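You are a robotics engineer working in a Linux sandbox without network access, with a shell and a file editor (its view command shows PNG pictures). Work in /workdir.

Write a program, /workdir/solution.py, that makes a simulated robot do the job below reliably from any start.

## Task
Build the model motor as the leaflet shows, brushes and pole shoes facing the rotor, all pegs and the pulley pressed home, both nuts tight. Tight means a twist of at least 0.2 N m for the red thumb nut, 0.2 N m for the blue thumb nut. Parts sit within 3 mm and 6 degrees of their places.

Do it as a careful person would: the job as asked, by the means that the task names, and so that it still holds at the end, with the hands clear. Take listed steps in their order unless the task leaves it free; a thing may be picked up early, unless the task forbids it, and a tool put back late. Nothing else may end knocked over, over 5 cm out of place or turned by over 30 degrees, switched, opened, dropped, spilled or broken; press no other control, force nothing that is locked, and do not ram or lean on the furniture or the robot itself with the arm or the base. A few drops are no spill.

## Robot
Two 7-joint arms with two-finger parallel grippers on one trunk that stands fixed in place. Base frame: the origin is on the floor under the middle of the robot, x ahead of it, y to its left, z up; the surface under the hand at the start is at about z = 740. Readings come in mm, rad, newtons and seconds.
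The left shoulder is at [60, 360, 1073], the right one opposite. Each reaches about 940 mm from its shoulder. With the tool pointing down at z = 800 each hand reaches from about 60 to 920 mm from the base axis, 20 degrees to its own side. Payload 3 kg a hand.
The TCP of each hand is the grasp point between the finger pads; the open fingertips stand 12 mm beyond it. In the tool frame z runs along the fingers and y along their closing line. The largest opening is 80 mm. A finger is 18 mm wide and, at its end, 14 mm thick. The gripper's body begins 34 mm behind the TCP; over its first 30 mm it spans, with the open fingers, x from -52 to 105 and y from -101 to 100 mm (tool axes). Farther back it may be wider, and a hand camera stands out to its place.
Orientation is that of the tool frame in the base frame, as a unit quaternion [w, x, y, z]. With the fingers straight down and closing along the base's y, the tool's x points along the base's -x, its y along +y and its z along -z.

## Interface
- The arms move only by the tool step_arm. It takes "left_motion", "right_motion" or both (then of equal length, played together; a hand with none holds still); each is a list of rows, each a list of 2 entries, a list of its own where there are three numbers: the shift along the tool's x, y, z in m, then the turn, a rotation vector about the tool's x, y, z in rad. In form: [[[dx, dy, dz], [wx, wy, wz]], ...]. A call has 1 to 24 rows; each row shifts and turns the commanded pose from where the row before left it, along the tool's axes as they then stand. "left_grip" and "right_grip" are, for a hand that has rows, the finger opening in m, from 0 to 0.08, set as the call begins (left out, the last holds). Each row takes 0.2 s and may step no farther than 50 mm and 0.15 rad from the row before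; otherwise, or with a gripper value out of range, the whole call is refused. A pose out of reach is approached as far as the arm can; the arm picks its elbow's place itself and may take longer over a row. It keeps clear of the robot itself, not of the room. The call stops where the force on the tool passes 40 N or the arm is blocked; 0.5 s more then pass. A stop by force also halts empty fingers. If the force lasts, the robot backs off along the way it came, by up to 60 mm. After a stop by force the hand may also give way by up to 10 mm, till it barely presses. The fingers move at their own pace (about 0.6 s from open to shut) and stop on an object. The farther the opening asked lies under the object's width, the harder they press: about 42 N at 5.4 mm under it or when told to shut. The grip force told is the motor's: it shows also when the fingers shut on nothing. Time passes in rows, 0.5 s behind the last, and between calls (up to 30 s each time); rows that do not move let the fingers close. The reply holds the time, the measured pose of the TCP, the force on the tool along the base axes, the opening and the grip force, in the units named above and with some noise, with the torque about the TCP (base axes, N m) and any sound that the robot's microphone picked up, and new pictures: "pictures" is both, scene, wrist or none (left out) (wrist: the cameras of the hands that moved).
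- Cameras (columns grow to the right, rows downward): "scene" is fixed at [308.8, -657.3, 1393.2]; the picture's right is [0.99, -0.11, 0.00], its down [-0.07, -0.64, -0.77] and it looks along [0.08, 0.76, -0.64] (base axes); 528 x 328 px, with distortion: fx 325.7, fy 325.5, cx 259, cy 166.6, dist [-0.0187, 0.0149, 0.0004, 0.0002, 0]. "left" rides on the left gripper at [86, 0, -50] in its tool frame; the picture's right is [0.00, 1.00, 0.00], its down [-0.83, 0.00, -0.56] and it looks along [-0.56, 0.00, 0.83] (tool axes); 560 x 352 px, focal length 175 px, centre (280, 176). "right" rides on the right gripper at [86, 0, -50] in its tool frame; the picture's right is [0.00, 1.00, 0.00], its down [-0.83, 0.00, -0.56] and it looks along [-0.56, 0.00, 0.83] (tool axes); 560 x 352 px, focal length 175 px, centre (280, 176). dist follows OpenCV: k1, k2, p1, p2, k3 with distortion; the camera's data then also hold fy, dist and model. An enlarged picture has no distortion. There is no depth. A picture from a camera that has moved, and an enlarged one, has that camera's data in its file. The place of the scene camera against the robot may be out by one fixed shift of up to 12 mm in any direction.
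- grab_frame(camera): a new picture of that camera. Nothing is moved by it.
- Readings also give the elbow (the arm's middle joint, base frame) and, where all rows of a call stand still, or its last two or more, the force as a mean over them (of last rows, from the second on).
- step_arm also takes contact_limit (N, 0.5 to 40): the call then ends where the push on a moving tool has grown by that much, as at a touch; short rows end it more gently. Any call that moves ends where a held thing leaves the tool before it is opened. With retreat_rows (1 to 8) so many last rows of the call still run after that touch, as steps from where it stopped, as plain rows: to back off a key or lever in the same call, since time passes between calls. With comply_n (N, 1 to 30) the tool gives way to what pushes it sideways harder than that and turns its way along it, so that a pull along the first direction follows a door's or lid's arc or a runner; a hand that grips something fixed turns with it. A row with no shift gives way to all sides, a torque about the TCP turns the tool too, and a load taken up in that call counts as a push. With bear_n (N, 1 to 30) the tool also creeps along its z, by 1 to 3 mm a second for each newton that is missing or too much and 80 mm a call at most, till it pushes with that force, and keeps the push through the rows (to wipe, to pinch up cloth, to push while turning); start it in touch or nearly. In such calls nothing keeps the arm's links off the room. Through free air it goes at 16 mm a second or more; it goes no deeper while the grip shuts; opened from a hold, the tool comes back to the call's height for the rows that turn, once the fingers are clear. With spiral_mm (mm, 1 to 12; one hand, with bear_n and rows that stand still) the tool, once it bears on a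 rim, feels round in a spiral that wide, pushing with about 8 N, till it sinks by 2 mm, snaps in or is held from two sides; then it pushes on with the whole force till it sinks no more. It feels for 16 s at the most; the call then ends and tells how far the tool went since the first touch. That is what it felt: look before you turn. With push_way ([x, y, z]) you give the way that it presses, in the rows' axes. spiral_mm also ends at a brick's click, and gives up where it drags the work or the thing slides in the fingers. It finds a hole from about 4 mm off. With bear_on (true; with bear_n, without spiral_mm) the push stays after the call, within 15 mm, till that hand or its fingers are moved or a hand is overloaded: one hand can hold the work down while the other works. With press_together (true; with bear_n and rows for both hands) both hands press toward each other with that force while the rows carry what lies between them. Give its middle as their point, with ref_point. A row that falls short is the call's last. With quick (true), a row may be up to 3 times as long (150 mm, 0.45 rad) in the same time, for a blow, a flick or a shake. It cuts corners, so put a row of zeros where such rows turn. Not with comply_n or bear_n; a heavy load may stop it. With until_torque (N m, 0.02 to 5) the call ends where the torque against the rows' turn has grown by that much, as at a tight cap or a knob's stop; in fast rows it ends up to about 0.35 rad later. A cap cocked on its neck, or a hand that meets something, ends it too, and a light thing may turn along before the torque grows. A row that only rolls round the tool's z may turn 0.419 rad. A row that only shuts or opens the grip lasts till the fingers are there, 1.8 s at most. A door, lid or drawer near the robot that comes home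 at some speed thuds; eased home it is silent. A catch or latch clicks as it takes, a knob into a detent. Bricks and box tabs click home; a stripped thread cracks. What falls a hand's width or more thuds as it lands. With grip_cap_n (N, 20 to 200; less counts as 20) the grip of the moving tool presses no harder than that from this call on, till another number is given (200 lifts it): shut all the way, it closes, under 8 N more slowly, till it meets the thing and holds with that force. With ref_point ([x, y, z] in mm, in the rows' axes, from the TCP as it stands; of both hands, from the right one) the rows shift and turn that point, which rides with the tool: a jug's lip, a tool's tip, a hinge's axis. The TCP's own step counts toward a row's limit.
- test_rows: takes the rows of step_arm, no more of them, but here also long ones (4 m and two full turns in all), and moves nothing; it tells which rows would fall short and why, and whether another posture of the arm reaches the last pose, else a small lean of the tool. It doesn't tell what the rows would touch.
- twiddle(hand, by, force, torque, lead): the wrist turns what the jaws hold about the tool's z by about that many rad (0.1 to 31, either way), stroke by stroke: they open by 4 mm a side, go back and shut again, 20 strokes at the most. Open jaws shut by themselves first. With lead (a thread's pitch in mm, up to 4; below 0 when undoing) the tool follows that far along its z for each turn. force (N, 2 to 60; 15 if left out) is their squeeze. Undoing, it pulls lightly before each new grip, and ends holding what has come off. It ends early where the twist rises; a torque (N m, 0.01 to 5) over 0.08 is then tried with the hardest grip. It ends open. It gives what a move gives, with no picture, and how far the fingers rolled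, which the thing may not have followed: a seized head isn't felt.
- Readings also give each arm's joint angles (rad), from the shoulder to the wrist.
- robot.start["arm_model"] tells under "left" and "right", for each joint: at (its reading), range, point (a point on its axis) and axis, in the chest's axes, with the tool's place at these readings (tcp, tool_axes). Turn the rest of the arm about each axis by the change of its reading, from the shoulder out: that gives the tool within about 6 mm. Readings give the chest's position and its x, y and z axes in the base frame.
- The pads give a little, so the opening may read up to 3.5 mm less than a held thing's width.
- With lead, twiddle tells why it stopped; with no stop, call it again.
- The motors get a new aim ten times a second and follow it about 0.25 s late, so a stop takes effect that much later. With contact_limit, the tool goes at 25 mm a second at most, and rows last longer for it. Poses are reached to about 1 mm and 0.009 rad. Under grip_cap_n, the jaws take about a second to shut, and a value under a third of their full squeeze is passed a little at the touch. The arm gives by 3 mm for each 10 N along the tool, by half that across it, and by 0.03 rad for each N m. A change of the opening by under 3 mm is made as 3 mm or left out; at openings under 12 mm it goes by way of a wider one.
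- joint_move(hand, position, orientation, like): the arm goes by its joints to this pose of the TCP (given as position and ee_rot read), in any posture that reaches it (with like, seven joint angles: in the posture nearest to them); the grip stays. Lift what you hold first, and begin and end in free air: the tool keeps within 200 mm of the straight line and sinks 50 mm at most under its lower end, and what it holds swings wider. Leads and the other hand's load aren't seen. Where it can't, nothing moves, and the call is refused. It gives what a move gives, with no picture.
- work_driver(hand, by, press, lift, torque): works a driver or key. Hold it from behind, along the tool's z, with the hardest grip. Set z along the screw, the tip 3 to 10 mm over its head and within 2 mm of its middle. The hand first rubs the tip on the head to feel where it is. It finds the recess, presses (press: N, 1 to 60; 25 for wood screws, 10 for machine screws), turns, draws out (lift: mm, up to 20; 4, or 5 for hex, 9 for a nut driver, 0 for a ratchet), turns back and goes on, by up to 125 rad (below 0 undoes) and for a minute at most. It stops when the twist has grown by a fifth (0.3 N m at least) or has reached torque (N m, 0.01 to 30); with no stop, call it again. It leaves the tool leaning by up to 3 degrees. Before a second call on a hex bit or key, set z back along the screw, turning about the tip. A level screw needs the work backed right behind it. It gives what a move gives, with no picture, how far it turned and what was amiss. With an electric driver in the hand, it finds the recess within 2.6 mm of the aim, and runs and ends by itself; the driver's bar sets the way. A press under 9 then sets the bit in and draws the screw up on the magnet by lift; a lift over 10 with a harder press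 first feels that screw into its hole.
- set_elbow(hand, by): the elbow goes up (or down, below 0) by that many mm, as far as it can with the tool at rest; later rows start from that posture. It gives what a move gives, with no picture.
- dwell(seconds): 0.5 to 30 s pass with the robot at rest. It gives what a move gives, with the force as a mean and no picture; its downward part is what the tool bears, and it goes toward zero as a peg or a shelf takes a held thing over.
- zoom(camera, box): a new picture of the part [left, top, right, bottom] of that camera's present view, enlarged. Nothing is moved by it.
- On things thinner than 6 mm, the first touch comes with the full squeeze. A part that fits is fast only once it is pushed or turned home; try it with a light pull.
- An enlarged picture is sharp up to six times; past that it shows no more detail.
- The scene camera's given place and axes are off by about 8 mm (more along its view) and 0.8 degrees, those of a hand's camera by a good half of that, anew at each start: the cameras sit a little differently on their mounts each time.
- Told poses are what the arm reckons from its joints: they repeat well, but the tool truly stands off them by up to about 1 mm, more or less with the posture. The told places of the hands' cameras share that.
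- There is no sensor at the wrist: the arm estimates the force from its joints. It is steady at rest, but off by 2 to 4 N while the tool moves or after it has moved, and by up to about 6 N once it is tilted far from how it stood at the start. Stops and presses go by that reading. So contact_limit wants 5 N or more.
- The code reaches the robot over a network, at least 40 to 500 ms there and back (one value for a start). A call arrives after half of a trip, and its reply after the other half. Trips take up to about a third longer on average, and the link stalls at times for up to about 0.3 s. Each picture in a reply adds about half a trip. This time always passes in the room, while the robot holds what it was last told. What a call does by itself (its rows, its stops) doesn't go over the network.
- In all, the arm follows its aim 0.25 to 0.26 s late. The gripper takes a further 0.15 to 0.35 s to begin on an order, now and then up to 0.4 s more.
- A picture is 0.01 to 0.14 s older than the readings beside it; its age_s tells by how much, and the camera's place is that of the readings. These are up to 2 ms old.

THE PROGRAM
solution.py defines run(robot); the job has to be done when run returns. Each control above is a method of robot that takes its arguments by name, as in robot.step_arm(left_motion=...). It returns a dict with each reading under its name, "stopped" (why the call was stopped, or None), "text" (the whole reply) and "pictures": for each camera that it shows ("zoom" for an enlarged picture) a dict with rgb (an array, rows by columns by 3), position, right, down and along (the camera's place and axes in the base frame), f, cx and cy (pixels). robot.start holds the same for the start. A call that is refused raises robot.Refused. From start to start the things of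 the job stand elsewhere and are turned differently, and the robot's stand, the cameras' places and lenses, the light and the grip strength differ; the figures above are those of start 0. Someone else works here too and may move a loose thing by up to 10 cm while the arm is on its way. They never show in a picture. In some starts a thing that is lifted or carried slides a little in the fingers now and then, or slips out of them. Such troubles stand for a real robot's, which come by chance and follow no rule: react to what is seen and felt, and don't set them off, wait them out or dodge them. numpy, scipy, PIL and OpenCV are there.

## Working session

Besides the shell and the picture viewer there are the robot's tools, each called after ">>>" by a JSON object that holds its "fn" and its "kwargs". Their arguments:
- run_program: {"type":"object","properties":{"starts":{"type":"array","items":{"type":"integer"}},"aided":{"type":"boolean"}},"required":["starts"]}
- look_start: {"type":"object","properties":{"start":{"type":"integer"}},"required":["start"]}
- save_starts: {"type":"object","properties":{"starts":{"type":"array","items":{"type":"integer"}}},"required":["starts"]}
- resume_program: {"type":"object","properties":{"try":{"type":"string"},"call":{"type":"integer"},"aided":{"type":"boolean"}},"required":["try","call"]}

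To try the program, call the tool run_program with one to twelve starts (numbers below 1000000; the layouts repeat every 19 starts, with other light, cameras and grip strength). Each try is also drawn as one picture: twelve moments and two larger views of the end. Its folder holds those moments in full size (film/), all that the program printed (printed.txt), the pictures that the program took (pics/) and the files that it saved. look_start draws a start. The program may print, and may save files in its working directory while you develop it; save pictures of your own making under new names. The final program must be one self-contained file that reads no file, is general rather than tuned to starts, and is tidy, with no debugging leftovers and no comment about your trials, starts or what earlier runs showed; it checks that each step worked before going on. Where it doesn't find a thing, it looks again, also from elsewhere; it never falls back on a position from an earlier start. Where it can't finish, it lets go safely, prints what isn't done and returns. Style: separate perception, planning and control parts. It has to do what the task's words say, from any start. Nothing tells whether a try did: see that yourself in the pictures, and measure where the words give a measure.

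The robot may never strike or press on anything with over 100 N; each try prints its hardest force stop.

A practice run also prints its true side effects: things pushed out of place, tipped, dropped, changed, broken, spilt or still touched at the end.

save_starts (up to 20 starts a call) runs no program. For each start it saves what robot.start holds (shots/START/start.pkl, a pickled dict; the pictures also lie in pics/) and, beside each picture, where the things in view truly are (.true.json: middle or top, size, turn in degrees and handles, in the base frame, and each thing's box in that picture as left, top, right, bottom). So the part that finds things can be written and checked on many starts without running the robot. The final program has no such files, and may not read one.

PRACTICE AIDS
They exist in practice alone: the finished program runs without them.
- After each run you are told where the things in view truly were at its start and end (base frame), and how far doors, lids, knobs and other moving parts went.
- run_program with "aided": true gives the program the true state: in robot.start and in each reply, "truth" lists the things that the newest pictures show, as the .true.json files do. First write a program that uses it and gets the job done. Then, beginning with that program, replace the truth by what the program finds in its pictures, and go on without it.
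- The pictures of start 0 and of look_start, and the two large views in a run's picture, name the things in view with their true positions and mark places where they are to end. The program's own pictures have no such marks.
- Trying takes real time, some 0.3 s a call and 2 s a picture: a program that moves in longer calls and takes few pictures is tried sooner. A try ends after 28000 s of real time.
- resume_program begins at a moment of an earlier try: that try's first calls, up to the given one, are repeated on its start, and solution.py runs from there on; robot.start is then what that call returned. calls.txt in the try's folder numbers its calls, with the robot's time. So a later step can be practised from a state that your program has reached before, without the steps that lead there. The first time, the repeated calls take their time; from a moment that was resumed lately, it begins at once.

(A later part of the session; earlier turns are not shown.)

```bash
cd /workdir; cat src/j_fitter.py src/h_mover.py
```

```text
# ======================================================================================
# Control: picking parts up, passing them on and bringing them home
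# ======================================================================================

TOUCH = 7.0
HOVER = 6.0
PITCH = 1.0
TIGHTENING = 0.35
TIGHT = 0.23


class Fitter:
    """The skills that handle one part."""

    def __init__(self, scene, mover, lookout):
        self.scene, self.mover, self.planner, self.lookout = scene, mover, mover.planner, lookout

    def close_on(self, arm, part, grasp):
        """Shuts the jaws and checks by their width that they have the part."""
        arm.set_opening(0)
        if not -4.5 < arm.width - grasp.width < 1.5:
            arm.set_opening(max(grasp.opening, arm.width + JAW_PLAY))
            arm.glide(arm.aim @ shift(z=-45), stride=15)
            return False
        tool = inverse(part.frame) @ arm.tool
        tool = tool @ shift(y=(inverse(tool) @ grasp.tool)[1, 3])
        arm.load = Load(part, Grasp(tool, grasp.width, grasp.contact, grasp.cost), arm.width)
        return True

    def let_go(self, arm, back=45.0):
        opening, arm.load = arm.load.grasp.opening, None
        arm.set_opening(opening)
        arm.glide(arm.aim @ shift(z=-15), arm.aim @ shift(z=-back), stride=12)

    @staticmethod
    def lose_sight_of(thing, why):
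        thing.forget()
        return Trouble(f"the {thing.name} {why}")

    def approach(self, part, stop, opening):
        """Brings a hand to 40 mm short of a grasp, looking at the part twice on the way."""
        arm, views, in_part = self.mover.take_turn(stop.side), [], inverse(part.frame) @ stop.tool
        self.mover.travel(arm, stop.tool @ shift(z=-85), stop.joints, opening)
        if not self.lookout.close_look(arm, part, views):
            raise self.lose_sight_of(part, "is not where it was seen")
        self.mover.expect_free(arm, arm.glide(part.frame @ in_part @ shift(z=-40), stride=20))
        if not self.lookout.close_look(arm, part, views):
            raise self.lose_sight_of(part, "has moved")
        return arm

    @staticmethod
    def reach_in(arm, tool, opening=None):
        """Feels its way to a grasp; draws back and gives False if something is in the way."""
        start = arm.aim
        arm.glide(tool @ shift(z=-16), tool, stride=5, opening=opening, contact_limit=TOUCH)
        if gap(arm.tool, tool)[0] > 3:
            arm.glide(start, stride=15)
            return False
        return True

    def grip(self, part, stop):
        grasp, skew = stop.grasp, inverse(part.frame) @ stop.frame
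        arm = self.approach(part, stop, grasp.opening + gap(skew, np.eye(4))[1] / 4)
        part.frame = part.frame @ skew
        tool = part.frame @ grasp.tool
        tool = shift(z=max(TABLE + 1.2 - lowest_points(hand_boxes(grasp.opening), tool).min(), 0)) @ tool
        if not self.reach_in(arm, tool) or not self.close_on(arm, part, grasp):
            self.planner.shun(arm.side, tool)
            raise self.lose_sight_of(part, "could not be gripped as planned")
        return arm

    def pick(self, part, stop):
        arm = self.grip(part, stop)
        start = arm.aim
        if arm.glide(shift(z=12) @ start, stride=4, contact_limit=16)["stopped"]:
            arm.glide(start, stride=4, contact_limit=16)
            self.let_go(arm)
            raise self.lose_sight_of(part, "is caught on something")
        self.mover.expect_free(arm, arm.glide(shift(z=45) @ start, stride=10))
        self.lookout.check_load(arm)
        return arm

    def drag(self, part, stop, end):
        """Slides a part over the table under the fingertips."""
        change = end @ inverse(stop.tool)
        arm = self.approach(part, stop, stop.grasp.width)
        tool = part.frame @ stop.grasp.tool
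        arm.glide(shift(z=8) @ tool, shift(z=-4) @ tool, stride=4, contact_limit=TOUCH)
        arm.bear(-UP, 10, 2)
        arm.glide(change @ arm.aim, stride=6, bear_n=10)
        arm.glide(shift(z=50) @ arm.aim, stride=15)
        part.frame = change @ part.frame
        if not self.lookout.close_look(arm, part, []):
            part.forget()

    def hand_over(self, giver, giving, taking):
        part, taker, grasp, views = giver.load.part, giver.other, taking.grasp, []
        self.mover.travel(giver, giving.tool, giving.joints)
        if self.lookout.check_load(giver):
            return giver
        self.mover.travel(taker, part.frame @ grasp.tool @ shift(z=-70), taking.joints, grasp.opening)
        offset = np.eye(4)
        for back in (35, 0):
            held = part.frame
            part.frame = offset @ held
            if not self.lookout.close_look(taker, part, views, (1.5, 1.5, 1.5, 0.7, 0.7, 0.7)):
                taker.glide(taker.aim @ shift(z=-40), stride=20)
                raise Trouble(f"the {taker.side} hand does not see the {part.name}")
            seen, offset = part.frame, part.frame @ inverse(held)
            taker.glide(seen @ grasp.tool @ shift(z=-back), stride=5, contact_limit=TOUCH)
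        part.frame = seen
        if gap(taker.tool, seen @ grasp.tool)[0] > 3:
            taker.glide(taker.aim @ shift(z=-60), stride=15)
            raise Trouble(f"the {taker.side} hand could not reach the {part.name}")
        if not self.close_on(taker, part, grasp):
            raise Trouble(f"the {taker.side} hand did not grip the {part.name}")
        self.let_go(giver, 60)
        self.lookout.check_load(taker)
        return taker

    def lay_down(self, arm):
        """Lays the held part on a free spot."""
        part = arm.load.part
        stop = self.planner.laying(part, arm.side, arm.load.grasp)
        if stop is None:
            raise Trouble(f"there is no place for the {part.name}")
        self.mover.take_turn(arm.side)
        self.mover.travel(arm, shift(z=70) @ stop.tool, stop.joints)
        self.set_down(arm, stop.tool)
        if not self.lookout.close_look(arm, part, []):
            part.forget()

    def set_down(self, arm, tool=None):
        """Lowers the held part till it touches, at the tool pose or else straight below, and lets go."""
        tool = shift(z=TABLE - arm.load.part.corners[:, 2].min()) @ arm.aim if tool is None else tool
        if not arm.glide(shift(z=15) @ tool, stride=5, contact_limit=TOUCH)["stopped"]:
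            arm.glide(shift(z=-3) @ tool, stride=2.5, contact_limit=TOUCH)
        self.let_go(arm)

    @contextlib.contextmanager
    def braced_for(self, part):
        """Has the other hand hold the motor while a part is pushed on sideways."""
        if not part.goes_on_sideways:
            yield
            return
        stop, post = self.planner.bracing(), self.scene.parts[0]
        arm = self.mover.arms[stop.side]
        self.mover.travel(arm, stop.tool @ shift(z=-50), stop.joints, stop.grasp.opening)
        if not self.lookout.check_motor(arm, post, []) or not self.reach_in(arm, self.planner.bracing().tool):
            raise Trouble("the motor cannot be held")
        try:
            arm.set_opening(0)
            if abs(arm.width - stop.grasp.width) > 4:
                raise Trouble("the motor was not gripped")
            yield
        finally:
            arm.set_opening(stop.grasp.opening + 6)
            arm.glide(arm.aim @ shift(z=-60), stride=15)

    def bring_home(self, arm, stop):
        """Brings the held part onto its seat and lets go. False if things have shifted and it needs a new plan."""
        part, scene, views = arm.load.part, self.scene, []
        twin = inverse(scene.seat_of(part)) @ stop.frame

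        def tool_at(out):
            return scene.seat_of(part) @ pose(-out * part.way) @ twin @ arm.load.grasp.tool

        def all_in_place():
            if self.lookout.check_load(arm):
                return False
            if self.lookout.check_motor(arm, part, views):
                return True
            arm.glide(shift(z=40) @ arm.aim, stride=15)
            raise Displaced("the motor is not where it was seen")

        hover = part.travel + HOVER
        self.mover.take_turn(arm.side)
        self.mover.travel(arm, shift(z=40) @ tool_at(hover), stop.joints)
        if not all_in_place():
            return False
        with self.braced_for(part):
            arm.glide(shift(z=38) @ tool_at(hover), tool_at(hover), stride=5, contact_limit=TOUCH)
            if not all_in_place():
                return False
            if part.fit == "screwed":
                arm.glide(tool_at(hover - 2), tool_at(part.travel - 4), stride=1.5, contact_limit=TOUCH - 1)
                snapped = False
            else:
                snapped = self.enter(arm, tool_at(hover - 2), tool_at(0))
            if not snapped:
                self.finish(arm, tool_at(0))
            self.let_go(arm, 40)
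        return True

    def enter(self, arm, start, home):
        """Starts a part into its seat, feeling round for it if it stands on the rim. True if it snapped home."""
        part = arm.load.part
        way = self.scene.seat_of(part)[:3, :3] @ part.way
        pressed = part.fit == "pressed"

        def on_the_rim():
            return part.travel - (home[:3, 3] - arm.tool[:3, 3]) @ way < (4.2 if part.goes_on_sideways else 3.0)

        reply = arm.glide(start, pose((7 - part.travel) * way) @ home, stride=2, contact_limit=14 if pressed else TOUCH)
        if on_the_rim():
            reply = arm.bear(way, 15 if pressed else 8, spiral_mm=4)
        if on_the_rim() and not arm.glide(start, stride=2, contact_limit=TOUCH + 2)["stopped"]:
            arm.glide(shift(z=30) @ start, stride=6)
            raise Trouble(f"the {part.name} does not go in")
        return "snap" in reply["text"]

    def finish(self, arm, home):
        """Takes a part that has entered the rest of the way, as its fit asks."""
        part = arm.load.part
        way = self.scene.seat_of(part)[:3, :3] @ part.way
        home = pose(((home[:3, 3] - arm.aim[:3, 3]) @ way) * way) @ arm.aim
        if part.fit == "loose":
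            arm.glide(pose(3 * way) @ home, stride=2.5, contact_limit=TOUCH + 2)
        elif part.fit == "pressed":
            self.press(arm, home, way)
        else:
            self.screw(arm, home, way)

    @staticmethod
    def press(arm, home, way):
        """Presses ever harder till the part snaps home; the arm's own spring turns overshoot into force."""
        for overshoot, stride in ((7, 1.5), (11, 1.5), (15, 1.5), (17, 4), (20, 6)):
            if "snap" in arm.glide(pose(overshoot * way) @ home, stride=stride)["text"]:
                break
        arm.glide(pose(((arm.tool[:3, 3] - home[:3, 3]) @ way) * way) @ home, stride=3)

    def screw(self, arm, home, way):
        """Runs a nut down its stud till it bears the twist."""
        part = arm.load.part
        arm.bear(way, 5)
        for lead in (PITCH, 0.01, 0.01, 0.01, 0.01):
            arm.call("twiddle", hand=arm.side, by=31, force=15, torque=TIGHTENING, lead=lead)
            arm.aim = arm.tool
            arm.glide(pose(home[:3, 3] - way, arm.tool[:3, :3]), stride=1.5, contact_limit=TOUCH)
            part.tight = self.twist_borne(arm, way) > TIGHT
            if part.tight:
                return

    @staticmethod
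    def twist_borne(arm, way):
        """Grips a nut hard, turns it a little further, and gives the twist with which it resists."""
        arm.set_opening(0)
        idle, twists = arm.moment, []
        for degrees in (3, 2, 2):
            arm.glide(arm.aim @ turn("z", degrees))
            twists.append((idle - arm.moment) @ way)
        return np.median(twists)

    def finish_again(self, part):
        """Takes hold of a part that is not yet home on its seat, and finishes it."""
        out = self.scene.standing_out(part)
        part.frame = self.scene.seat_of(part) @ pose(-out * part.way)
        stop = self.planner.regripping(part)
        if stop is None:
            raise Trouble(f"no hand can get at the {part.name}")
        arm = self.grip(part, stop)
        with self.braced_for(part):
            self.finish(arm, self.scene.seat_of(part) @ stop.grasp.tool)
            self.let_go(arm, 40)
        return arm


# ======================================================================================
# Control: moving both arms about the table
# ======================================================================================

DOWN = turn("y", 180)
SIGN = {"left": 1, "right": -1}


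class Mover:
    """Takes either arm from place to place, over the things on the table and past the other arm."""

    def __init__(self, robot, scene):
        self.scene = scene
        left, right = Arm(robot, "left"), Arm(robot, "right")
        left.other, right.other = right, left
        self.arms = {"left": left, "right": right}
        self.planner = Planner(scene, {side: arm.kinematics for side, arm in self.arms.items()})

    def surroundings(self, arm):
        """Points on all that the arm's hand and its load must keep off."""
        things = self.scene.things(arm.load and arm.load.part)
        other_hand = carry(arm.other.tool, hand_shape(round(arm.other.width)).cloud)
        return np.vstack([other_hand] + [thing.cloud[::3] for thing in things])

    def route(self, arm, target, joints=None, headroom=0):
        """The planner's way to a pose, or None. joints is a posture near the one wanted."""
        goal = arm.kinematics.solve(target, joints) if joints is not None else None
        if goal is None:
            goal = arm.kinematics.posture(target)
        if goal is None:
            return None
        load = (arm.load.part, arm.load.grasp) if arm.load else ()
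        return self.planner.way(arm.side, arm.joints, target, goal, self.planner.boxes(arm.width, *load),
                                self.surroundings(arm), headroom)

    def travel(self, arm, target, joints=None, opening=None):
        """Brings the tool to a pose: up, across and down; higher up if the arm declines."""
        for headroom in (0, 40, 90):
            way = self.route(arm, target, joints, headroom)
            if way is None:
                break
            rise, above, goal = way
            if rise:
                self.expect_free(arm, arm.glide(shift(z=rise) @ arm.aim, stride=25))
            with contextlib.suppress(Refusal):
                for posture in arm.kinematics.legs(arm.joints, goal)[:-1]:
                    self.expect_free(arm, arm.swing(arm.kinematics.forward(posture)[0], posture))
                self.expect_free(arm, arm.swing(above, goal))
                if opening is not None or gap(above, target)[0] > 1:
                    self.expect_free(arm, arm.glide(target, stride=20, opening=opening))
                return
        self.planner.shun(arm.side, target)
        raise Refusal(f"the {arm.side} arm has no free way")

    def visit(self, arm, targets):
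        """Goes to the first of the poses that lies in free air and can be reached. False if there is none."""
        for target in targets:
            if self.planner.in_free_air(target, self.planner.boxes(arm.width), self.surroundings(arm)) \
                    and self.route(arm, target):
                with contextlib.suppress(Refusal):
                    self.travel(arm, target)
                    return True
        return False

    @staticmethod
    def expect_free(arm, reply):
        if reply["stopped"]:
            arm.settle()
            raise Trouble(f"the {arm.side} arm was stopped on its way")

    def park(self, arm):
        """Takes an arm to its own side, out of the other's way."""
        if SIGN[arm.side] * arm.tool[1, 3] > 600 and not arm.load and arm.tool[2, 3] > TABLE + 220:
            return
        if arm.load:
            self.travel(arm, pose((450, SIGN[arm.side] * 380, TABLE + 150), arm.tool[:3, :3]), arm.joints)
        else:
            self.travel(arm, shift(450, SIGN[arm.side] * 640, TABLE + 270) @ DOWN)

    def take_turn(self, side):
        """The arm of that side, with the other one parked."""
        self.park(self.arms[side].other)
        return self.arms[side]

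    def free_arm(self, point):
        """The arm that is to look at a point: an empty one, and of those the nearer."""
        return self.take_turn(min(self.arms, key=lambda side: (bool(self.arms[side].load), -SIGN[side] * point[1])))
```

```bash
cd /workdir; cat src/g_arm.py; cat dev/xdev.py
```

```text
# ======================================================================================
# Control: one arm, its gripper and its camera
# ======================================================================================

STILL = [[0.0, 0.0, 0.0], [0.0, 0.0, 0.0]]


class Trouble(Exception):
    """Something did not go as planned; the step in hand is to be tried afresh."""


class Refusal(Trouble):
    """The arm has declined a move, and has not moved."""


class Impasse(Trouble):
    """There is no plan for things as they are believed to lie."""


class Displaced(Trouble):
    """The motor has to be looked for again."""


@dataclass
class Load:
    """A part in the jaws, the grasp as last measured, and the width at which they closed on it."""
    part: Part
    grasp: Grasp
    width: float
    in_doubt: bool = False


class Arm:
    """Moves one arm and keeps its latest readings."""

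    def __init__(self, robot, side):
        self.robot, self.side = robot, side
        chest = pose(robot.start["chest position"], np.array(robot.start["chest axes"]).T)
        self.kinematics = Kinematics(robot.start["arm_model"][side], chest)
        self.picture_size = np.array(robot.start["pictures"][side]["rgb"].shape[1::-1], float)
        self.focal = robot.start["pictures"][side]["f"]
        self.mount = NOMINAL_MOUNT
        self.other = None
        self.load = None
        self.settled = False
        self.read(robot.start)
        self.aim = self.tool

    def read(self, reply):
        w, x, y, z = reply[f"{self.side}_ee_rot"]
        self.tool = pose(reply[f"{self.side}_position"], Rotation.from_quat([x, y, z, w]).as_matrix())
        self.joints = np.array(reply[f"{self.side}_joint angles"])
        self.force = np.array(reply[f"{self.side}_contact_force"])
        self.moment = np.array(reply[f"{self.side}_moment"])
        self.width = reply[f"{self.side}_gripper_width"]
        if self.load:
            self.load.part.frame = self.tool @ inverse(self.load.grasp.tool)

    def call(self, control, **arguments):
        try:
            reply = getattr(self.robot, control)(**arguments)
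        except self.robot.Refused as refusal:
            raise Refusal(f"the {self.side} arm refused a move: {refusal}") from None
        for arm in (self, self.other):
            arm.read(reply)
        self.settled = control == "dwell"
        if reply["stopped"]:
            self.aim = self.tool
        return reply

    def check_grip(self):
        if self.load and self.width < min(self.load.width - 5, 6):
            part, self.load = self.load.part, None
            part.forget()
            raise Trouble(f"the {part.name} has slipped out of the {self.side} hand")

    def settle(self):
        """Comes to rest in free air; further moves are reckoned from where the tool then is."""
        if not self.settled:
            self.call("dwell", seconds=0.5)
            self.aim = self.tool
            self.check_grip()

    def play(self, rows, opening=None, **options):
        """Plays rows in as many calls as they need, up to the first stop."""
        if opening is not None:
            options[f"{self.side}_grip"] = float(np.clip(opening, 0, 80)) / 1000
        for first in range(0, len(rows), 24):
            reply = self.call("step_arm", **{f"{self.side}_motion": rows[first:first + 24]}, **options)
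            if reply["stopped"]:
                break
        return reply

    def glide(self, *targets, stride=40.0, opening=None, **options):
        """Straight moves through the targets, stride mm a row. Returns the reply."""
        rows, here, passed = [], self.aim, [self.aim]
        for target in targets:
            distance, angle = gap(here, target)
            count = int(max(distance / stride, np.radians(angle) / 0.13)) + 1
            path = [between(here, target, k / count) for k in range(count + 1)]
            for a, b in zip(path, path[1:]):
                step = inverse(a) @ b
                rows.append([(step[:3, 3] / 1000).tolist(), vector_of(step[:3, :3]).tolist()])
            passed += [between(here, target, share) for share in np.linspace(0, 1, int(distance * 4) + 2)
                       if "contact_limit" in options]
            here = target
        self.aim = here
        reply = self.play(rows, opening, **options)
        if reply["stopped"] and "row's line" in reply["stopped"]:
            self.aim = min(passed, key=lambda place: gap(place, self.tool)[0])
        elif "bear_n" in options:
            self.aim = self.tool
        self.check_grip()
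        return reply

    def bear(self, way, force, rows=3, **options):
        """Presses along a direction of the base frame for some still rows."""
        reply = self.play([STILL] * rows, bear_n=force, push_way=(way @ self.tool[:3, :3]).tolist(), **options)
        self.aim = self.tool
        self.check_grip()
        return reply

    def swing(self, target, joints):
        """A move by the joints, through free air."""
        x, y, z, w = Rotation.from_matrix(target[:3, :3]).as_quat()
        reply = self.call("joint_move", hand=self.side, position=target[:3, 3].tolist(),
                          orientation=[w, x, y, z], like=[float(q) for q in joints])
        self.aim = self.tool if reply["stopped"] else target
        self.check_grip()
        return reply

    def set_opening(self, opening, **options):
        return self.play([STILL], opening, **options)

    def enlarge(self, box_):
        self.settle()
        return self.robot.zoom(camera=self.side, box=[float(v) for v in box_])["pictures"]["zoom"]

    def viewpoint(self, picture):
        """The tool's pose, the camera's mount and what hides things, for a picture just taken."""
        axes = Rotation.from_matrix(np.column_stack([picture["right"], picture["down"], picture["along"]]))
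        tool = pose(self.tool[:3, 3], axes.as_matrix() @ NOMINAL_MOUNT[:3, :3].T)
        hiders = [(hand_shape(round(self.width), False), tool), (hand_shape(round(self.other.width)), self.other.tool)]
        return tool, self.mount, hiders

    def picture(self, box_):
        """An enlarged picture of a part of the camera's view, as a View."""
        picture = self.enlarge(box_)
        return View(picture, *self.viewpoint(picture))

    def panorama(self):
        """Four enlarged pictures, brought to one exposure and joined."""
        self.settle()
        wide = self.robot.grab_frame(camera=self.side)["pictures"][self.side]["rgb"]
        pictures, tiles = [], []
        for corner in ((0.5, 0), (1.5, 0), (0.5, 1), (1.5, 1)):
            box_ = np.array([corner, np.add(corner, 1)]) * self.picture_size / 3
            (left, top), (right, bottom) = np.rint(box_).astype(int)
            pictures.append(self.enlarge(box_.ravel()))
            gain = wide[top:bottom, left:right].mean() / pictures[-1]["rgb"].mean()
            tiles.append(np.clip(pictures[-1]["rgb"] * gain, 0, 255).astype(np.uint8))
        whole = {**pictures[0], "rgb": np.vstack([np.hstack(tiles[:2]), np.hstack(tiles[2:])])}
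        return Panorama(whole, white_of(wide), *self.viewpoint(whole))

    def picture_of(self, points, margin=6.0):
        """The closest picture that takes in the points with margin mm around them."""
        seen = carry(inverse(self.tool @ self.mount), points)
        depth = np.maximum(seen[:, 2:], 20.0)
        pixels, slack = seen[:, :2] / depth * self.focal + self.picture_size / 2, margin * self.focal / depth
        low, high = (pixels - slack).min(axis=0), (pixels + slack).max(axis=0)
        size = self.picture_size * np.clip(((high - low) / self.picture_size).max(), 1 / 6, 1)
        corner = np.clip((low + high - size) / 2, 0, self.picture_size - size)
        return self.picture([*corner, *(corner + size)])
# ---- development wrapper: logging, overlays, checkpoints ----
import pickle, os, time, glob, traceback, builtins
from PIL import Image
np.set_printoptions(precision=2,suppress=True,linewidth=220)
LOG=open('log.txt','w',buffering=1)
def log(*a): print(*a,file=LOG)
CFG=eval(open('/workdir/dev/cfg.txt').read())
NC=[0]; NP=[0]; JOB=[None]; TRUTH={}
def rel(a,b):
    d=inverse(a)@b; return f'{np.round(d[:3,3],1)}{np.round(np.degrees(vector_of(d[:3,:3])),1)}'
def wrel(a,b,shape):
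    return f'{np.round(carry(b,shape.middle)-carry(a,shape.middle),1)}{np.round(np.degrees(vector_of(b[:3,:3]@a[:3,:3].T)),1)}'
def print(*a,**k):
    if 'file' in k: return builtins.print(*a,**k)
    log('!!',*a); NP[0]+=1
    if NP[0]<=3 or 'motor is built' in str(a[0]) or 'not done' in str(a[0]): builtins.print(NC[0],str(a[0])[:60])
class Proxy:
    def __init__(s,r,start): s.r=r; s.start=start; s.Refused=r.Refused
    def __getattr__(s,n):
        f=getattr(s.r,n)
        def g(**k):
            try: r=f(**k)
            except s.Refused as e: NC[0]+=1; log(NC[0],n,'REFUSED',str(e)[:200]); raise
            NC[0]+=1
            for t in r.get('truth',[]) or []: TRUTH[t['name']]=t
            if n not in('zoom','grab_frame','dwell'):
                h=k.get('hand') or ('left' if 'left_motion' in k else 'right')
                o={a:(np.round(b,3).tolist() if a!='hand' else b) for a,b in k.items() if a not in('left_motion','right_motion','hand','like','orientation','position')}
                ex=[l for l in r['text'].split('\n') if l and not l.startswith(('left','right','chest','clock','stopped','stops so far'))]
                log(f" {NC[0]} {r['clock']} {n[:4]} {h[0]}",' '.join(f'{a[:12]}={b}' for a,b in o.items()),np.array(r[h+'_position']),'F',np.array(r[h+'_contact_force']),'w',r[h+'_gripper_width'],(r['stopped'] or '').replace('stopped in ','').replace(' (the readings are from after the stop); the commanded pose is now the measured one','').replace(' (right hand)','').replace(' (left hand)','').replace('the force on the tool changed by as much as was asked; the commanded pose now lies on the row','TOUCH@@').split('@@')[0][:130],*[e[:400] for e in ex])
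            return r
        return g
def save_view(v,items,tag):
    im=v.rgb.copy()
    for shape,frame in items:
        idx=shape.edges_seen_from(carry(inverse(frame),v.camera[:3,3]))
        P=carry(frame,shape.edge_points[idx]); P=P[v.shows(P,[i for i in items if i[0] is not shape])]
        for u,w in v.project(P): cv2.circle(im,(int(round(u*16)),int(round(w*16))),10,(255,0,255),-1,cv2.LINE_AA,4)
    Image.fromarray(im).save(f'v{NC[0]:04d}_{tag}.jpg',quality=90)
    if CFG.get('keep'): pickle.dump(({'rgb':v.rgb,'f':v.focal,'cx':v.centre[0]+.5,'cy':v.centre[1]+.5},v.tool,v.camera,[f for _,f in items]),open(f'v{NC[0]:04d}_{tag}.pkl','wb'))
LAST=[None]
def wrap_(cls,name,fn):
    old=getattr(cls,name)
    setattr(cls,name,lambda self,*a,**k: fn(old,self,*a,**k))
def _pic(old,self,*a):
    LAST[0]=old(self,*a); return LAST[0]
wrap_(Arm,'picture',_pic)
def _cl(old,self,arm,part,views,*a):
    f=part.frame; r=old(self,arm,part,views,*a); s=edge_support(part.shape,views[-1:],part.frame,self.scene.bodies(part))
    log(f'  look {NC[0]} {r} sup {s[0]:.2f}/{s[1]:.0f}',wrel(f,part.frame,part.shape)); save_view(views[-1],[part.body],'look'); return r
wrap_(Lookout,'close_look',_cl)
def _ld(old,self,arm):
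    g=arm.load.grasp.tool; p=arm.load.part
    try: r=old(self,arm)
    except Trouble:
        if p.frame is not None: save_view(LAST[0],[p.body],'load')
        raise
    F=LAST[0].tool@inverse(arm.load.grasp.tool); s=edge_support(p.shape,LAST,F,self.scene.bodies(p)); d=inverse(arm.load.grasp.tool)@g
    log(f'  load {NC[0]} slid={r} sup {s[0]:.2f}/{s[1]:.0f}',rel(np.eye(4),d)); save_view(LAST[0],[(p.shape,F)],'load'); return r
wrap_(Lookout,'check_load',_ld)
def _mo(old,self,arm,part,views):
    f=self.scene.base.frame; r=old(self,arm,part,views); m=self.scene.motor(); s=edge_support(m.shape,LAST,m.frame,[part.body])
    log(f'  motor {NC[0]} {r} sup {s[0]:.2f}/{s[1]:.0f}',rel(f@part.seat,m.frame@part.seat),m.frame[:3,3]); save_view(LAST[0],[m.body,part.body],'motor'); return r
wrap_(Lookout,'check_motor',_mo)
def _se(old,self,arm,part):
    f=self.scene.base.frame; p0=part.frame; r=old(self,arm,part); m=self.scene.motor(); s=edge_support(part.shape,LAST,part.frame,[m.body])
    log(f'  seat {NC[0]} proud={r if r is None else round(r,2)} sup {s[0]:.2f} base',rel(f,m.frame),'felt',np.round(carry(inverse(f@part.seat),carry(p0,part.shape.middle))-part.shape.middle,1)); save_view(LAST[0],[m.body,part.body],'seat'); return r
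wrap_(Lookout,'measure_seating',_se)
def desc(st): return st and f"{st.side[0]} w{st.grasp.width} tcp{np.round(st.grasp.tool[:3,3],0)} tilt{tilt_of(st.tool):.0f} str{st.cost:.1f} at{np.round(st.tool[:3,3])}"
for _n in('picking','placing','laying','handover','dragging','regripping'):
    def _pl(old,self,*a,_n=_n):
        t=time.time(); r=old(self,*a); log(f'  {_n} {a[0].name} {time.time()-t:.0f}s',[desc(x) for x in r] if isinstance(r,list) else (desc(r[0]),wrel(r[0].tool,r[1],a[0].shape)) if isinstance(r,tuple) else desc(r))
        if r is None and _n!='placing': pickle.dump(state(JOB[0]),open(f'none{NC[0]}.pkl','wb'))
        return r
    wrap_(Planner,_n,_pl)
def _way(old,self,side,joints,target,goal,*a):
    r=old(self,side,joints,target,goal,*a)
    if r is None or r[0]>110 or r[1][2,3]-target[2,3]>120: log('  way',r and (r[0],round(r[1][2,3]-target[2,3])),joints,goal)
    return r
wrap_(Planner,'way',_way)
_fm=fit_mount
def fit_mount(*a):
    r=_fm(*a); log(f'  mount {r[0]:.2f}',rel(NOMINAL_MOUNT,r[1]),r[2][:3,3],round(np.degrees(np.arctan2(r[2][1,0],r[2][0,0])),1)); return r
_tb=Fitter.twist_borne
def _tb2(arm,way):
    r=_tb(arm,way); log('  twist',round(r,2),arm.moment); return r
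Fitter.twist_borne=staticmethod(_tb2)
_find=find
def find(thing,*a):
    r=_find(thing,*a); log(f'  find {thing.name} {r[0]:.2f}',r[1] is not None and (np.round(carry(r[1],thing.shape.middle)),r[1][2,:3])); return r
def state(job):
    sc=job.scene
    return dict(n=NC[0],frames=[t.frame for t in [sc.base,*sc.holders,*sc.parts]],mounted=[p.mounted for p in sc.parts],fix=[(f.name,f.frame) for f in sc.fixtures],
      arms={s:(a.mount,a.aim) for s,a in job.mover.arms.items()},start=START[0])
def restore(sc,st):
    for t,f in zip([sc.base,*sc.holders,*sc.parts],st['frames']): t.frame=f
    for p,m in zip(sc.parts,st['mounted']): p.mounted=m
    sc.fixtures=[Thing(n,globals()[n.replace(' ','_')+'_shape'](),[],[],f) for n,f in st['fix']]
class Halt(Exception): pass
def _mount(old,self,part):
    k=self.scene.parts.index(part); pickle.dump(state(self),open(f'ck{k}.pkl','wb')); log(f'== {k} {part.name} call {NC[0]}')
    if k>=CFG.get('stop',99): raise Halt
    return old(self,part)
wrap_(Job,'mount',_mount)
def _cg(old,self):
    pickle.dump(state(self),open('ck_s.pkl','wb')); log(f'== surveyed call {NC[0]}')
    if CFG.get('stop')==-1: raise Halt
    return old(self)
wrap_(Job,'clear_ground',_cg)
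START=[None]
def run(robot):
    global ATTEMPTS
    ATTEMPTS=CFG.get('attempts',ATTEMPTS)
    st=CFG.get('resume') and pickle.load(open('/workdir/runs/'+CFG['resume']+'.pkl','rb'))
    START[0]=st['start'] if st else {**robot.start,'pictures':{k:{'rgb':np.broadcast_to(np.uint8(0),v['rgb'].shape),'f':v['f']} for k,v in robot.start['pictures'].items()}}
    global job
    job=JOB[0]=Job(Proxy(robot,START[0]))
    if st:
        NC[0]=CFG.get('call',st['n']); restore(job.scene,st); r=robot.dwell(seconds=.5); NC[0]+=1
        for s,a in job.mover.arms.items(): a.read(r); a.mount,a.aim=st['arms'][s]
        job.lookout.first_survey=lambda:None
        if not CFG.get('clear'): job.clear_ground=lambda:None
    if 'hook' in CFG: exec(open('/workdir/dev/'+CFG['hook']).read(),globals())
    try: job.run()
    except Halt: pass
    except Exception: log(traceback.format_exc()); builtins.print(traceback.format_exc()[-500:])
    pickle.dump(state(job),open('ck_end.pkl','wb')); log('== end',NC[0],time.process_time())
```

```bash
cd /workdir; cat src/i_lookout.py
```

```text
# ======================================================================================
# Perception with the arms: surveys of the table and close looks
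# ======================================================================================

SURVEY_HEIGHT = TABLE + 380
SURVEY_SPOTS = [(660, 480), (430, 480), (430, 160), (660, 160)]
BASE_AREA = ((300, 750), (-400, 400))
LEAFLET_AREA = ((520, 950), (-400, 400))
DOUBTFUL = 0.3


def area_around(point, reach):
    return (point[0] - reach, point[0] + reach), (point[1] - reach, point[1] + reach)


def looking_at(point, distance, yaw, tilt=0.0):
    """The tool pose whose camera has a point in the middle of its picture."""
    attitude = turn("z", yaw) @ turn("y", tilt) @ DOWN
    camera = attitude @ NOMINAL_MOUNT
    return pose(point - distance * camera[:3, 2] - camera[:3, 3]) @ attitude


def looking_down_from(eye):
    """The tool pose for a wide view of the table under a point."""
    attitude = turn("y", 21) @ DOWN
    return pose(eye - carry(attitude, NOMINAL_MOUNT[:3, 3])) @ attitude


class Lookout:
    """Keeps the scene true to what the hand cameras show."""

    def __init__(self, scene, mover):
        self.scene, self.mover, self.planner = scene, mover, mover.planner
        self.rounds = 0

    def panoramas_from(self, arm, eyes):
        """Wide views from those of the points that the arm gets to, if need be drawn in towards its shoulder."""
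        views = []
        for eye in eyes:
            inward = unit((arm.kinematics.points[0] - eye) * (1, 1, 0))
            if self.mover.visit(arm, [looking_down_from(eye + step * inward) for step in (0, 40, 80, 130, -50)]):
                views.append(arm.panorama())
        return views

    def panoramas(self):
        """Views of the whole table, as (arm, view); every round takes them from other places."""
        offset = np.array([(0, 0, 0), (-35, -70, -30), (25, 60, 0), (-60, 30, -50)][self.rounds % 4])
        self.rounds += 1
        taken = []
        for side in ("left", "right"):
            arm = self.mover.take_turn(side)
            eyes = [offset + (x, SIGN[side] * y, SURVEY_HEIGHT) for x, y in SURVEY_SPOTS]
            taken += [(arm, view) for view in self.panoramas_from(arm, eyes)]
        return taken

    def first_survey(self):
        """Finds the leaflet and the base, measures the cameras on the base, and finds everything else."""
        scene, mistaken = self.scene, []
        for _ in range(3):
            taken = self.panoramas()
            views = [view for _, view in taken]
            self.find_leaflet(views)
            belief, frame = max((find(scene.base, [view], BASE_AREA, scene.bodies() + mistaken) for view in views), key=first)
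            if belief < 0.15:
                continue
            scene.base.frame = frame
            if not self.calibrate(self.mover.arms["left"], taken):
                mistaken = [] if mistaken else [scene.base.body]
            elif self.calibrate(self.mover.arms["right"], taken):
                self.find_leaflet(views)
                return self.search(views, self.job_area())
            scene.base.frame = None
        raise Trouble("the base was not found")

    def job_area(self):
        x, y, _ = self.scene.base.middle if self.scene.base.frame is not None else self.scene.base.last_seen
        return (x - 290, x + 280), (y - 520, y + 520)

    def find_leaflet(self, views):
        foot = Thing("leaflet", leaflet_foot_shape(), [(Z, 5.2)], [np.eye(4)])
        foot.headings = (-40, 40)
        finds = [find(foot, [view], LEAFLET_AREA, []) for view in views if view.camera[0, 3] > 550]
        frames = [fit_pose(foot.shape, views, frame @ shift(y=k * LEAFLET_PANEL), (4, 4, 0.1, 0.1, 0.1, 1))
                  for belief, frame in sorted(finds, key=first)[-3:] if belief > 0.1 for k in range(-2, 3)]
        if frames:
            frame = max(frames, key=lambda place: edge_support(foot.shape, views, place, (), 1.2)[0])
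            self.scene.fixtures = [Thing("leaflet", leaflet_shape(), [], [], frame)]

    def calibrate(self, arm, taken):
        """Measures how the camera sits on the hand from several views of the base. True if they agree."""
        base = self.scene.base
        self.mover.take_turn(arm.side)
        views = []
        for yaw, tilt, distance in ((0, 0, 330), (0, 34, 220), (-90, 0, 180), (0, 0, 150), (45, 0, 180)):
            if self.mover.visit(arm, [looking_at(base.frame[:3, 3], distance, SIGN[arm.side] * yaw * (1 + share) / 2,
                                                 share * tilt) for share in (1, 0.7, 0.4, 0)]):
                half = arm.picture_size / 2 / min(6, distance / 75)
                views.append(arm.picture([*(arm.picture_size / 2 - half), *(arm.picture_size / 2 + half)]))
        if len(views) < 3:
            return False
        wide = [view for by, view in taken if by is arm]
        support, mount, frame = max((fit_mount(base.shape, views, views_onto(base.middle, wide), base.frame @ other, arm.mount)
                                     for other in BASE_LOOK_ALIKES), key=first)
        if support < 0.3:
            return False
        arm.mount, base.frame = mount, frame
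        for view in wide:
            view.camera = view.tool @ mount
        return True

    def held(self):
        return [arm.load.part for arm in self.mover.arms.values() if arm.load]

    def search(self, views, area):
        """Looks for the things whose places are not known, the large ones first; unsure finds get a closer look."""
        scene = self.scene
        if scene.base.frame is None:
            self.search_motor(views, area)
        parts = sorted((part for part in scene.parts if not part.mounted), key=lambda part: -part.shape.radius)
        missing = [thing for thing in scene.holders + parts if thing.frame is None]
        for thing in missing:
            belief, frame = find(thing, views, area, scene.bodies())
            if belief > SURE:
                self.accept(thing, frame)
        for thing in [thing for thing in missing if thing.frame is None]:
            mistaken = []
            while thing.frame is None and len(mistaken) < 2:
                belief, frame = find(thing, views, area, scene.bodies() + mistaken)
                if belief < DOUBTFUL:
                    break
                mistaken.append((thing.shape, frame))
                frame = self.confirm(thing, frame) if belief < SURE else frame
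                if frame is not None:
                    self.accept(thing, frame)

    def confirm(self, thing, frame):
        """Looks at a supposed find from two sides; gives its better pose, or None if it is not there."""
        shape, others, views = thing.shape, self.scene.bodies(), []
        middle = carry(frame, shape.middle)
        arm = self.mover.free_arm(middle)
        for yaw in (-35, 35):
            if self.mover.visit(arm, [looking_at(middle, distance + shape.radius, yaw * share, tilt)
                                      for distance in (150, 210) for share in (1, 0.5) for tilt in (15, 0)]):
                views.append(arm.picture_of(carry(frame, shape.corners), 15))
        if not views:
            return None
        frame = fit_pose(shape, views, frame, (3, 3, 3, 5, 5, 5), (4, 3, 2, 1.2, 0.8), others)
        sound = edge_support(shape, views, frame, others)[0] > 0.45 and overlap(shape, frame, others) < 4
        return frame if sound else None

    def search_motor(self, views, area):
        scene = self.scene
        belief, frame = find(scene.motor(), views, area, [thing.body for thing in scene.things(*scene.mounted())])
        if belief > DOUBTFUL:
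            scene.base.frame = frame
            for part in scene.mounted():
                part.frame = scene.seat_of(part)

    def accept(self, thing, frame):
        """Notes a find; the rotor and the pulley come on rests of their own."""
        thing.frame = frame
        rests = {"rotor": rotor_rest_shape, "pulley": pulley_rest_shape}
        if thing.name in rests and thing.corners[:, 2].min() > TABLE + 2.5 and abs(frame[2, 0]) < 0.2:
            name = f"{thing.name} rest"
            others = [fixture for fixture in self.scene.fixtures if fixture.name != name]
            level = frame_from(frame[:3, 3], np.cross(UP, frame[:3, 0]), UP)
            self.scene.fixtures = others + [Thing(name, rests[thing.name](), [], [], level)]

    def review(self, views):
        """Refits what the views show well, and forgets the places of things that have gone from there."""
        scene = self.scene
        for thing in [scene.motor(), *scene.holders, *scene.loose(*self.held())]:
            is_motor = thing.name == "motor"
            seeing = views_onto(thing.middle, views) if thing.frame is not None else []
            others = scene.bodies(*([scene.base, *scene.mounted()] if is_motor else [thing]))
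            if not seeing or edge_support(thing.shape, seeing, thing.frame, others)[1] < 1.5 * min(thing.shape.radius, 50):
                continue
            spread = (2, 2, 0.2, 0.2, 0.2, 2) if thing.lies_at_rest() else (2, 2, 2, 3, 3, 3)
            frame = fit_pose(thing.shape, seeing, thing.frame, spread, (3, 2, 1.2), others)
            if edge_support(thing.shape, seeing, frame, others, 1.2)[0] < 0.4:
                (scene.forget_motor if is_motor else thing.forget)()
            elif is_motor:
                scene.move_base(frame)
            else:
                thing.frame = frame

    def look_around(self, point):
        """Takes a fresh look at the surroundings of a point."""
        arm = self.mover.free_arm(point)
        x, y = np.clip(point[0], 400, 640), SIGN[arm.side] * max(SIGN[arm.side] * point[1], -130)
        views = self.panoramas_from(arm, [np.array([x + dx, y + dy, SURVEY_HEIGHT - 40])
                                          for dx, dy in ((-25, 90), (25, -90))])
        if not views:
            return
        self.review(views)
        self.search(views, area_around(point, 200))

    def look_everywhere(self):
        views = [view for _, view in self.panoramas()]
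        self.review(views)
        self.search(views, self.job_area())

    def locate(self, thing):
        """Makes sure that the places of a thing and of the motor are known."""
        both = thing, self.scene.base
        for sought in both:
            if sought.frame is None and sought.last_seen is not None:
                self.look_around(sought.last_seen)
            if sought.frame is None:
                self.look_everywhere()
        for sought in both:
            if sought.frame is None:
                raise Trouble(f"the {sought.name} was not found")

    def close_look(self, arm, part, views, spread=None):
        """Adds a close picture of a part to the views and refits it. True if the part is where it was thought."""
        views.append(arm.picture_of(part.corners))
        if spread is None:
            spread = (2, 2, 0.4, 0.5, 0.5, 3) if part.lies_at_rest() else (2, 2, 2, 4, 4, 4)
        others = self.scene.bodies(part)
        frame = fit_pose(part.shape, views, part.frame, spread, others=others)
        if edge_support(part.shape, views[-1:], frame, others)[0] < DOUBTFUL:
            return False
        part.frame = frame
        return True

    def check_load(self, arm):
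        """Measures how a part sits in the jaws. True if that is not as it was thought."""
        load, part = arm.load, arm.load.part
        in_tool = inverse(load.grasp.tool)
        pivot = carry(in_tool, load.grasp.contact)
        others = self.scene.bodies(part)

        def fitted(play, start=(0, 0, 0)):
            return fit_in_jaws(part.shape, view, others, in_tool, pivot, play, start)

        view = arm.picture_of(part.corners, 5)
        (support, found), (freely, slid) = fitted((0.3, 0.7)), fitted((3, 6))
        if max(support, freely) < 0.5:
            view = arm.picture_of(part.corners, 25)
            (support, found), (freely, slid) = fitted((0.3, 0.7)), fitted((3, 6))
            for angles in ((0, -10, 10, -20, 20), range(30, 340, 15)):
                starts = itertools.product((-6, 0, 6), (-6, 0, 6, 12), angles if max(support, freely) < 0.5 else ())
                freely, slid = max([(freely, slid)] + [fitted((3, 6), start) for start in starts], key=first)
        load.in_doubt = max(support, freely) < 0.33
        distance, angle = gap(pose(-pivot) @ slid @ inverse(found) @ pose(pivot), np.eye(4))
        has_slid = freely > 1.15 * support + 0.02 and (distance > 1.2 or angle > 1.5)
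        in_tool = slid if has_slid else found
        reversed_ = part.name == "pulley" and not bore_is_as_thought(view, view.tool @ in_tool)
        tool = inverse(in_tool @ turn("z", 180 * reversed_))
        if not load.in_doubt:
            load.grasp = Grasp(tool, load.grasp.width, carry(tool, pivot), load.grasp.cost)
            part.frame = arm.tool @ inverse(tool)
        return has_slid or reversed_ or load.in_doubt

    def refit_motor(self, views):
        """Fits the motor to close views; more widely, and to the last alone, if it has been shoved. True if it fits."""
        scene = self.scene
        motor, others = scene.motor(), scene.bodies(scene.base, *scene.mounted())

        def fitted(some, start, spread, reaches):
            level = frame_from((*start[:2, 3], TABLE + BASE_HEIGHT), start[:3, 1] * (1, 1, 0), UP)
            frame = fit_pose(motor.shape, some, level, spread, reaches, others)
            return edge_support(motor.shape, views[-1:], frame, others)[0], frame

        support, frame = fitted(views, motor.frame, (1.5, 1.5, 0.4, 0.1, 0.1, 0.5), (2.5, 2, 1.2, 0.8, 0.6))
        if support < 0.5:
            shoved = max((fitted(views[-1:], motor.frame @ shift(*offset), (4, 4, 0.4, 0.1, 0.1, 2), (4, 3, 2, 1.2, 0.8))
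                          for offset in ((0, 0), (-5, 0), (5, 0), (-10, 0), (0, -5), (0, 5))), key=first)
            support, frame = shoved if shoved[0] > support + 0.1 else (support, frame)
        if support > DOUBTFUL:
            scene.move_base(frame)
        return support > DOUBTFUL

    def check_motor(self, arm, part, views):
        """Adds a picture of a part's seat to the views and refits the motor. True if it is about where it was thought."""
        seat = carry(self.scene.seat_of(part), part.shape.corners)
        views.append(arm.picture_of(seat[seat[:, 2] < seat[:, 2].min() + 35], 40))
        return self.refit_motor(views)

    def measure_seating(self, arm, part):
        """How far a part that was let go stands proud of its seat, or None if it is not there."""
        scene = self.scene
        view = arm.picture_of(part.corners, 16)
        if not self.refit_motor([view]):
            return None
        seat, others = scene.seat_of(part), scene.bodies(part)

        def standing(out):
            return seat @ pose(-out * part.way)

        def fitted(out):
            def in_camera(values, _):
                return inverse(view.camera) @ standing(out + values[0]) @ pose(values[1:])

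            values = align(part.shape, [view], in_camera, (2, 0.15, 0.15, 0.15), (2, 1.2, 0.8, 0.6), others)
            frame = standing(out + values[0]) @ pose(values[1:])
            return edge_support(part.shape, [view], frame, others)[0], out + values[0]

        support, proud = max(fitted(out) for out in np.arange(0, part.travel + 2, 2.5))
        if support < DOUBTFUL:
            return None
        part.frame = standing(proud)
        return proud

    def check_seating(self, arm, part):
        """As measure_seating, but looks again from elsewhere before it gives None."""
        proud = self.measure_seating(arm, part)
        if proud is None:
            self.look_around(self.scene.base.middle)
            self.locate(self.scene.base)
        for yaw in (0, 80, -80, 160):
            middle = carry(self.scene.seat_of(part), part.shape.middle)
            if proud is None and self.mover.visit(arm := self.mover.free_arm(middle), [
                    looking_at(middle, distance + part.shape.radius, yaw) for distance in (150, 190)]):
                proud = self.measure_seating(arm, part)
        return proud
```

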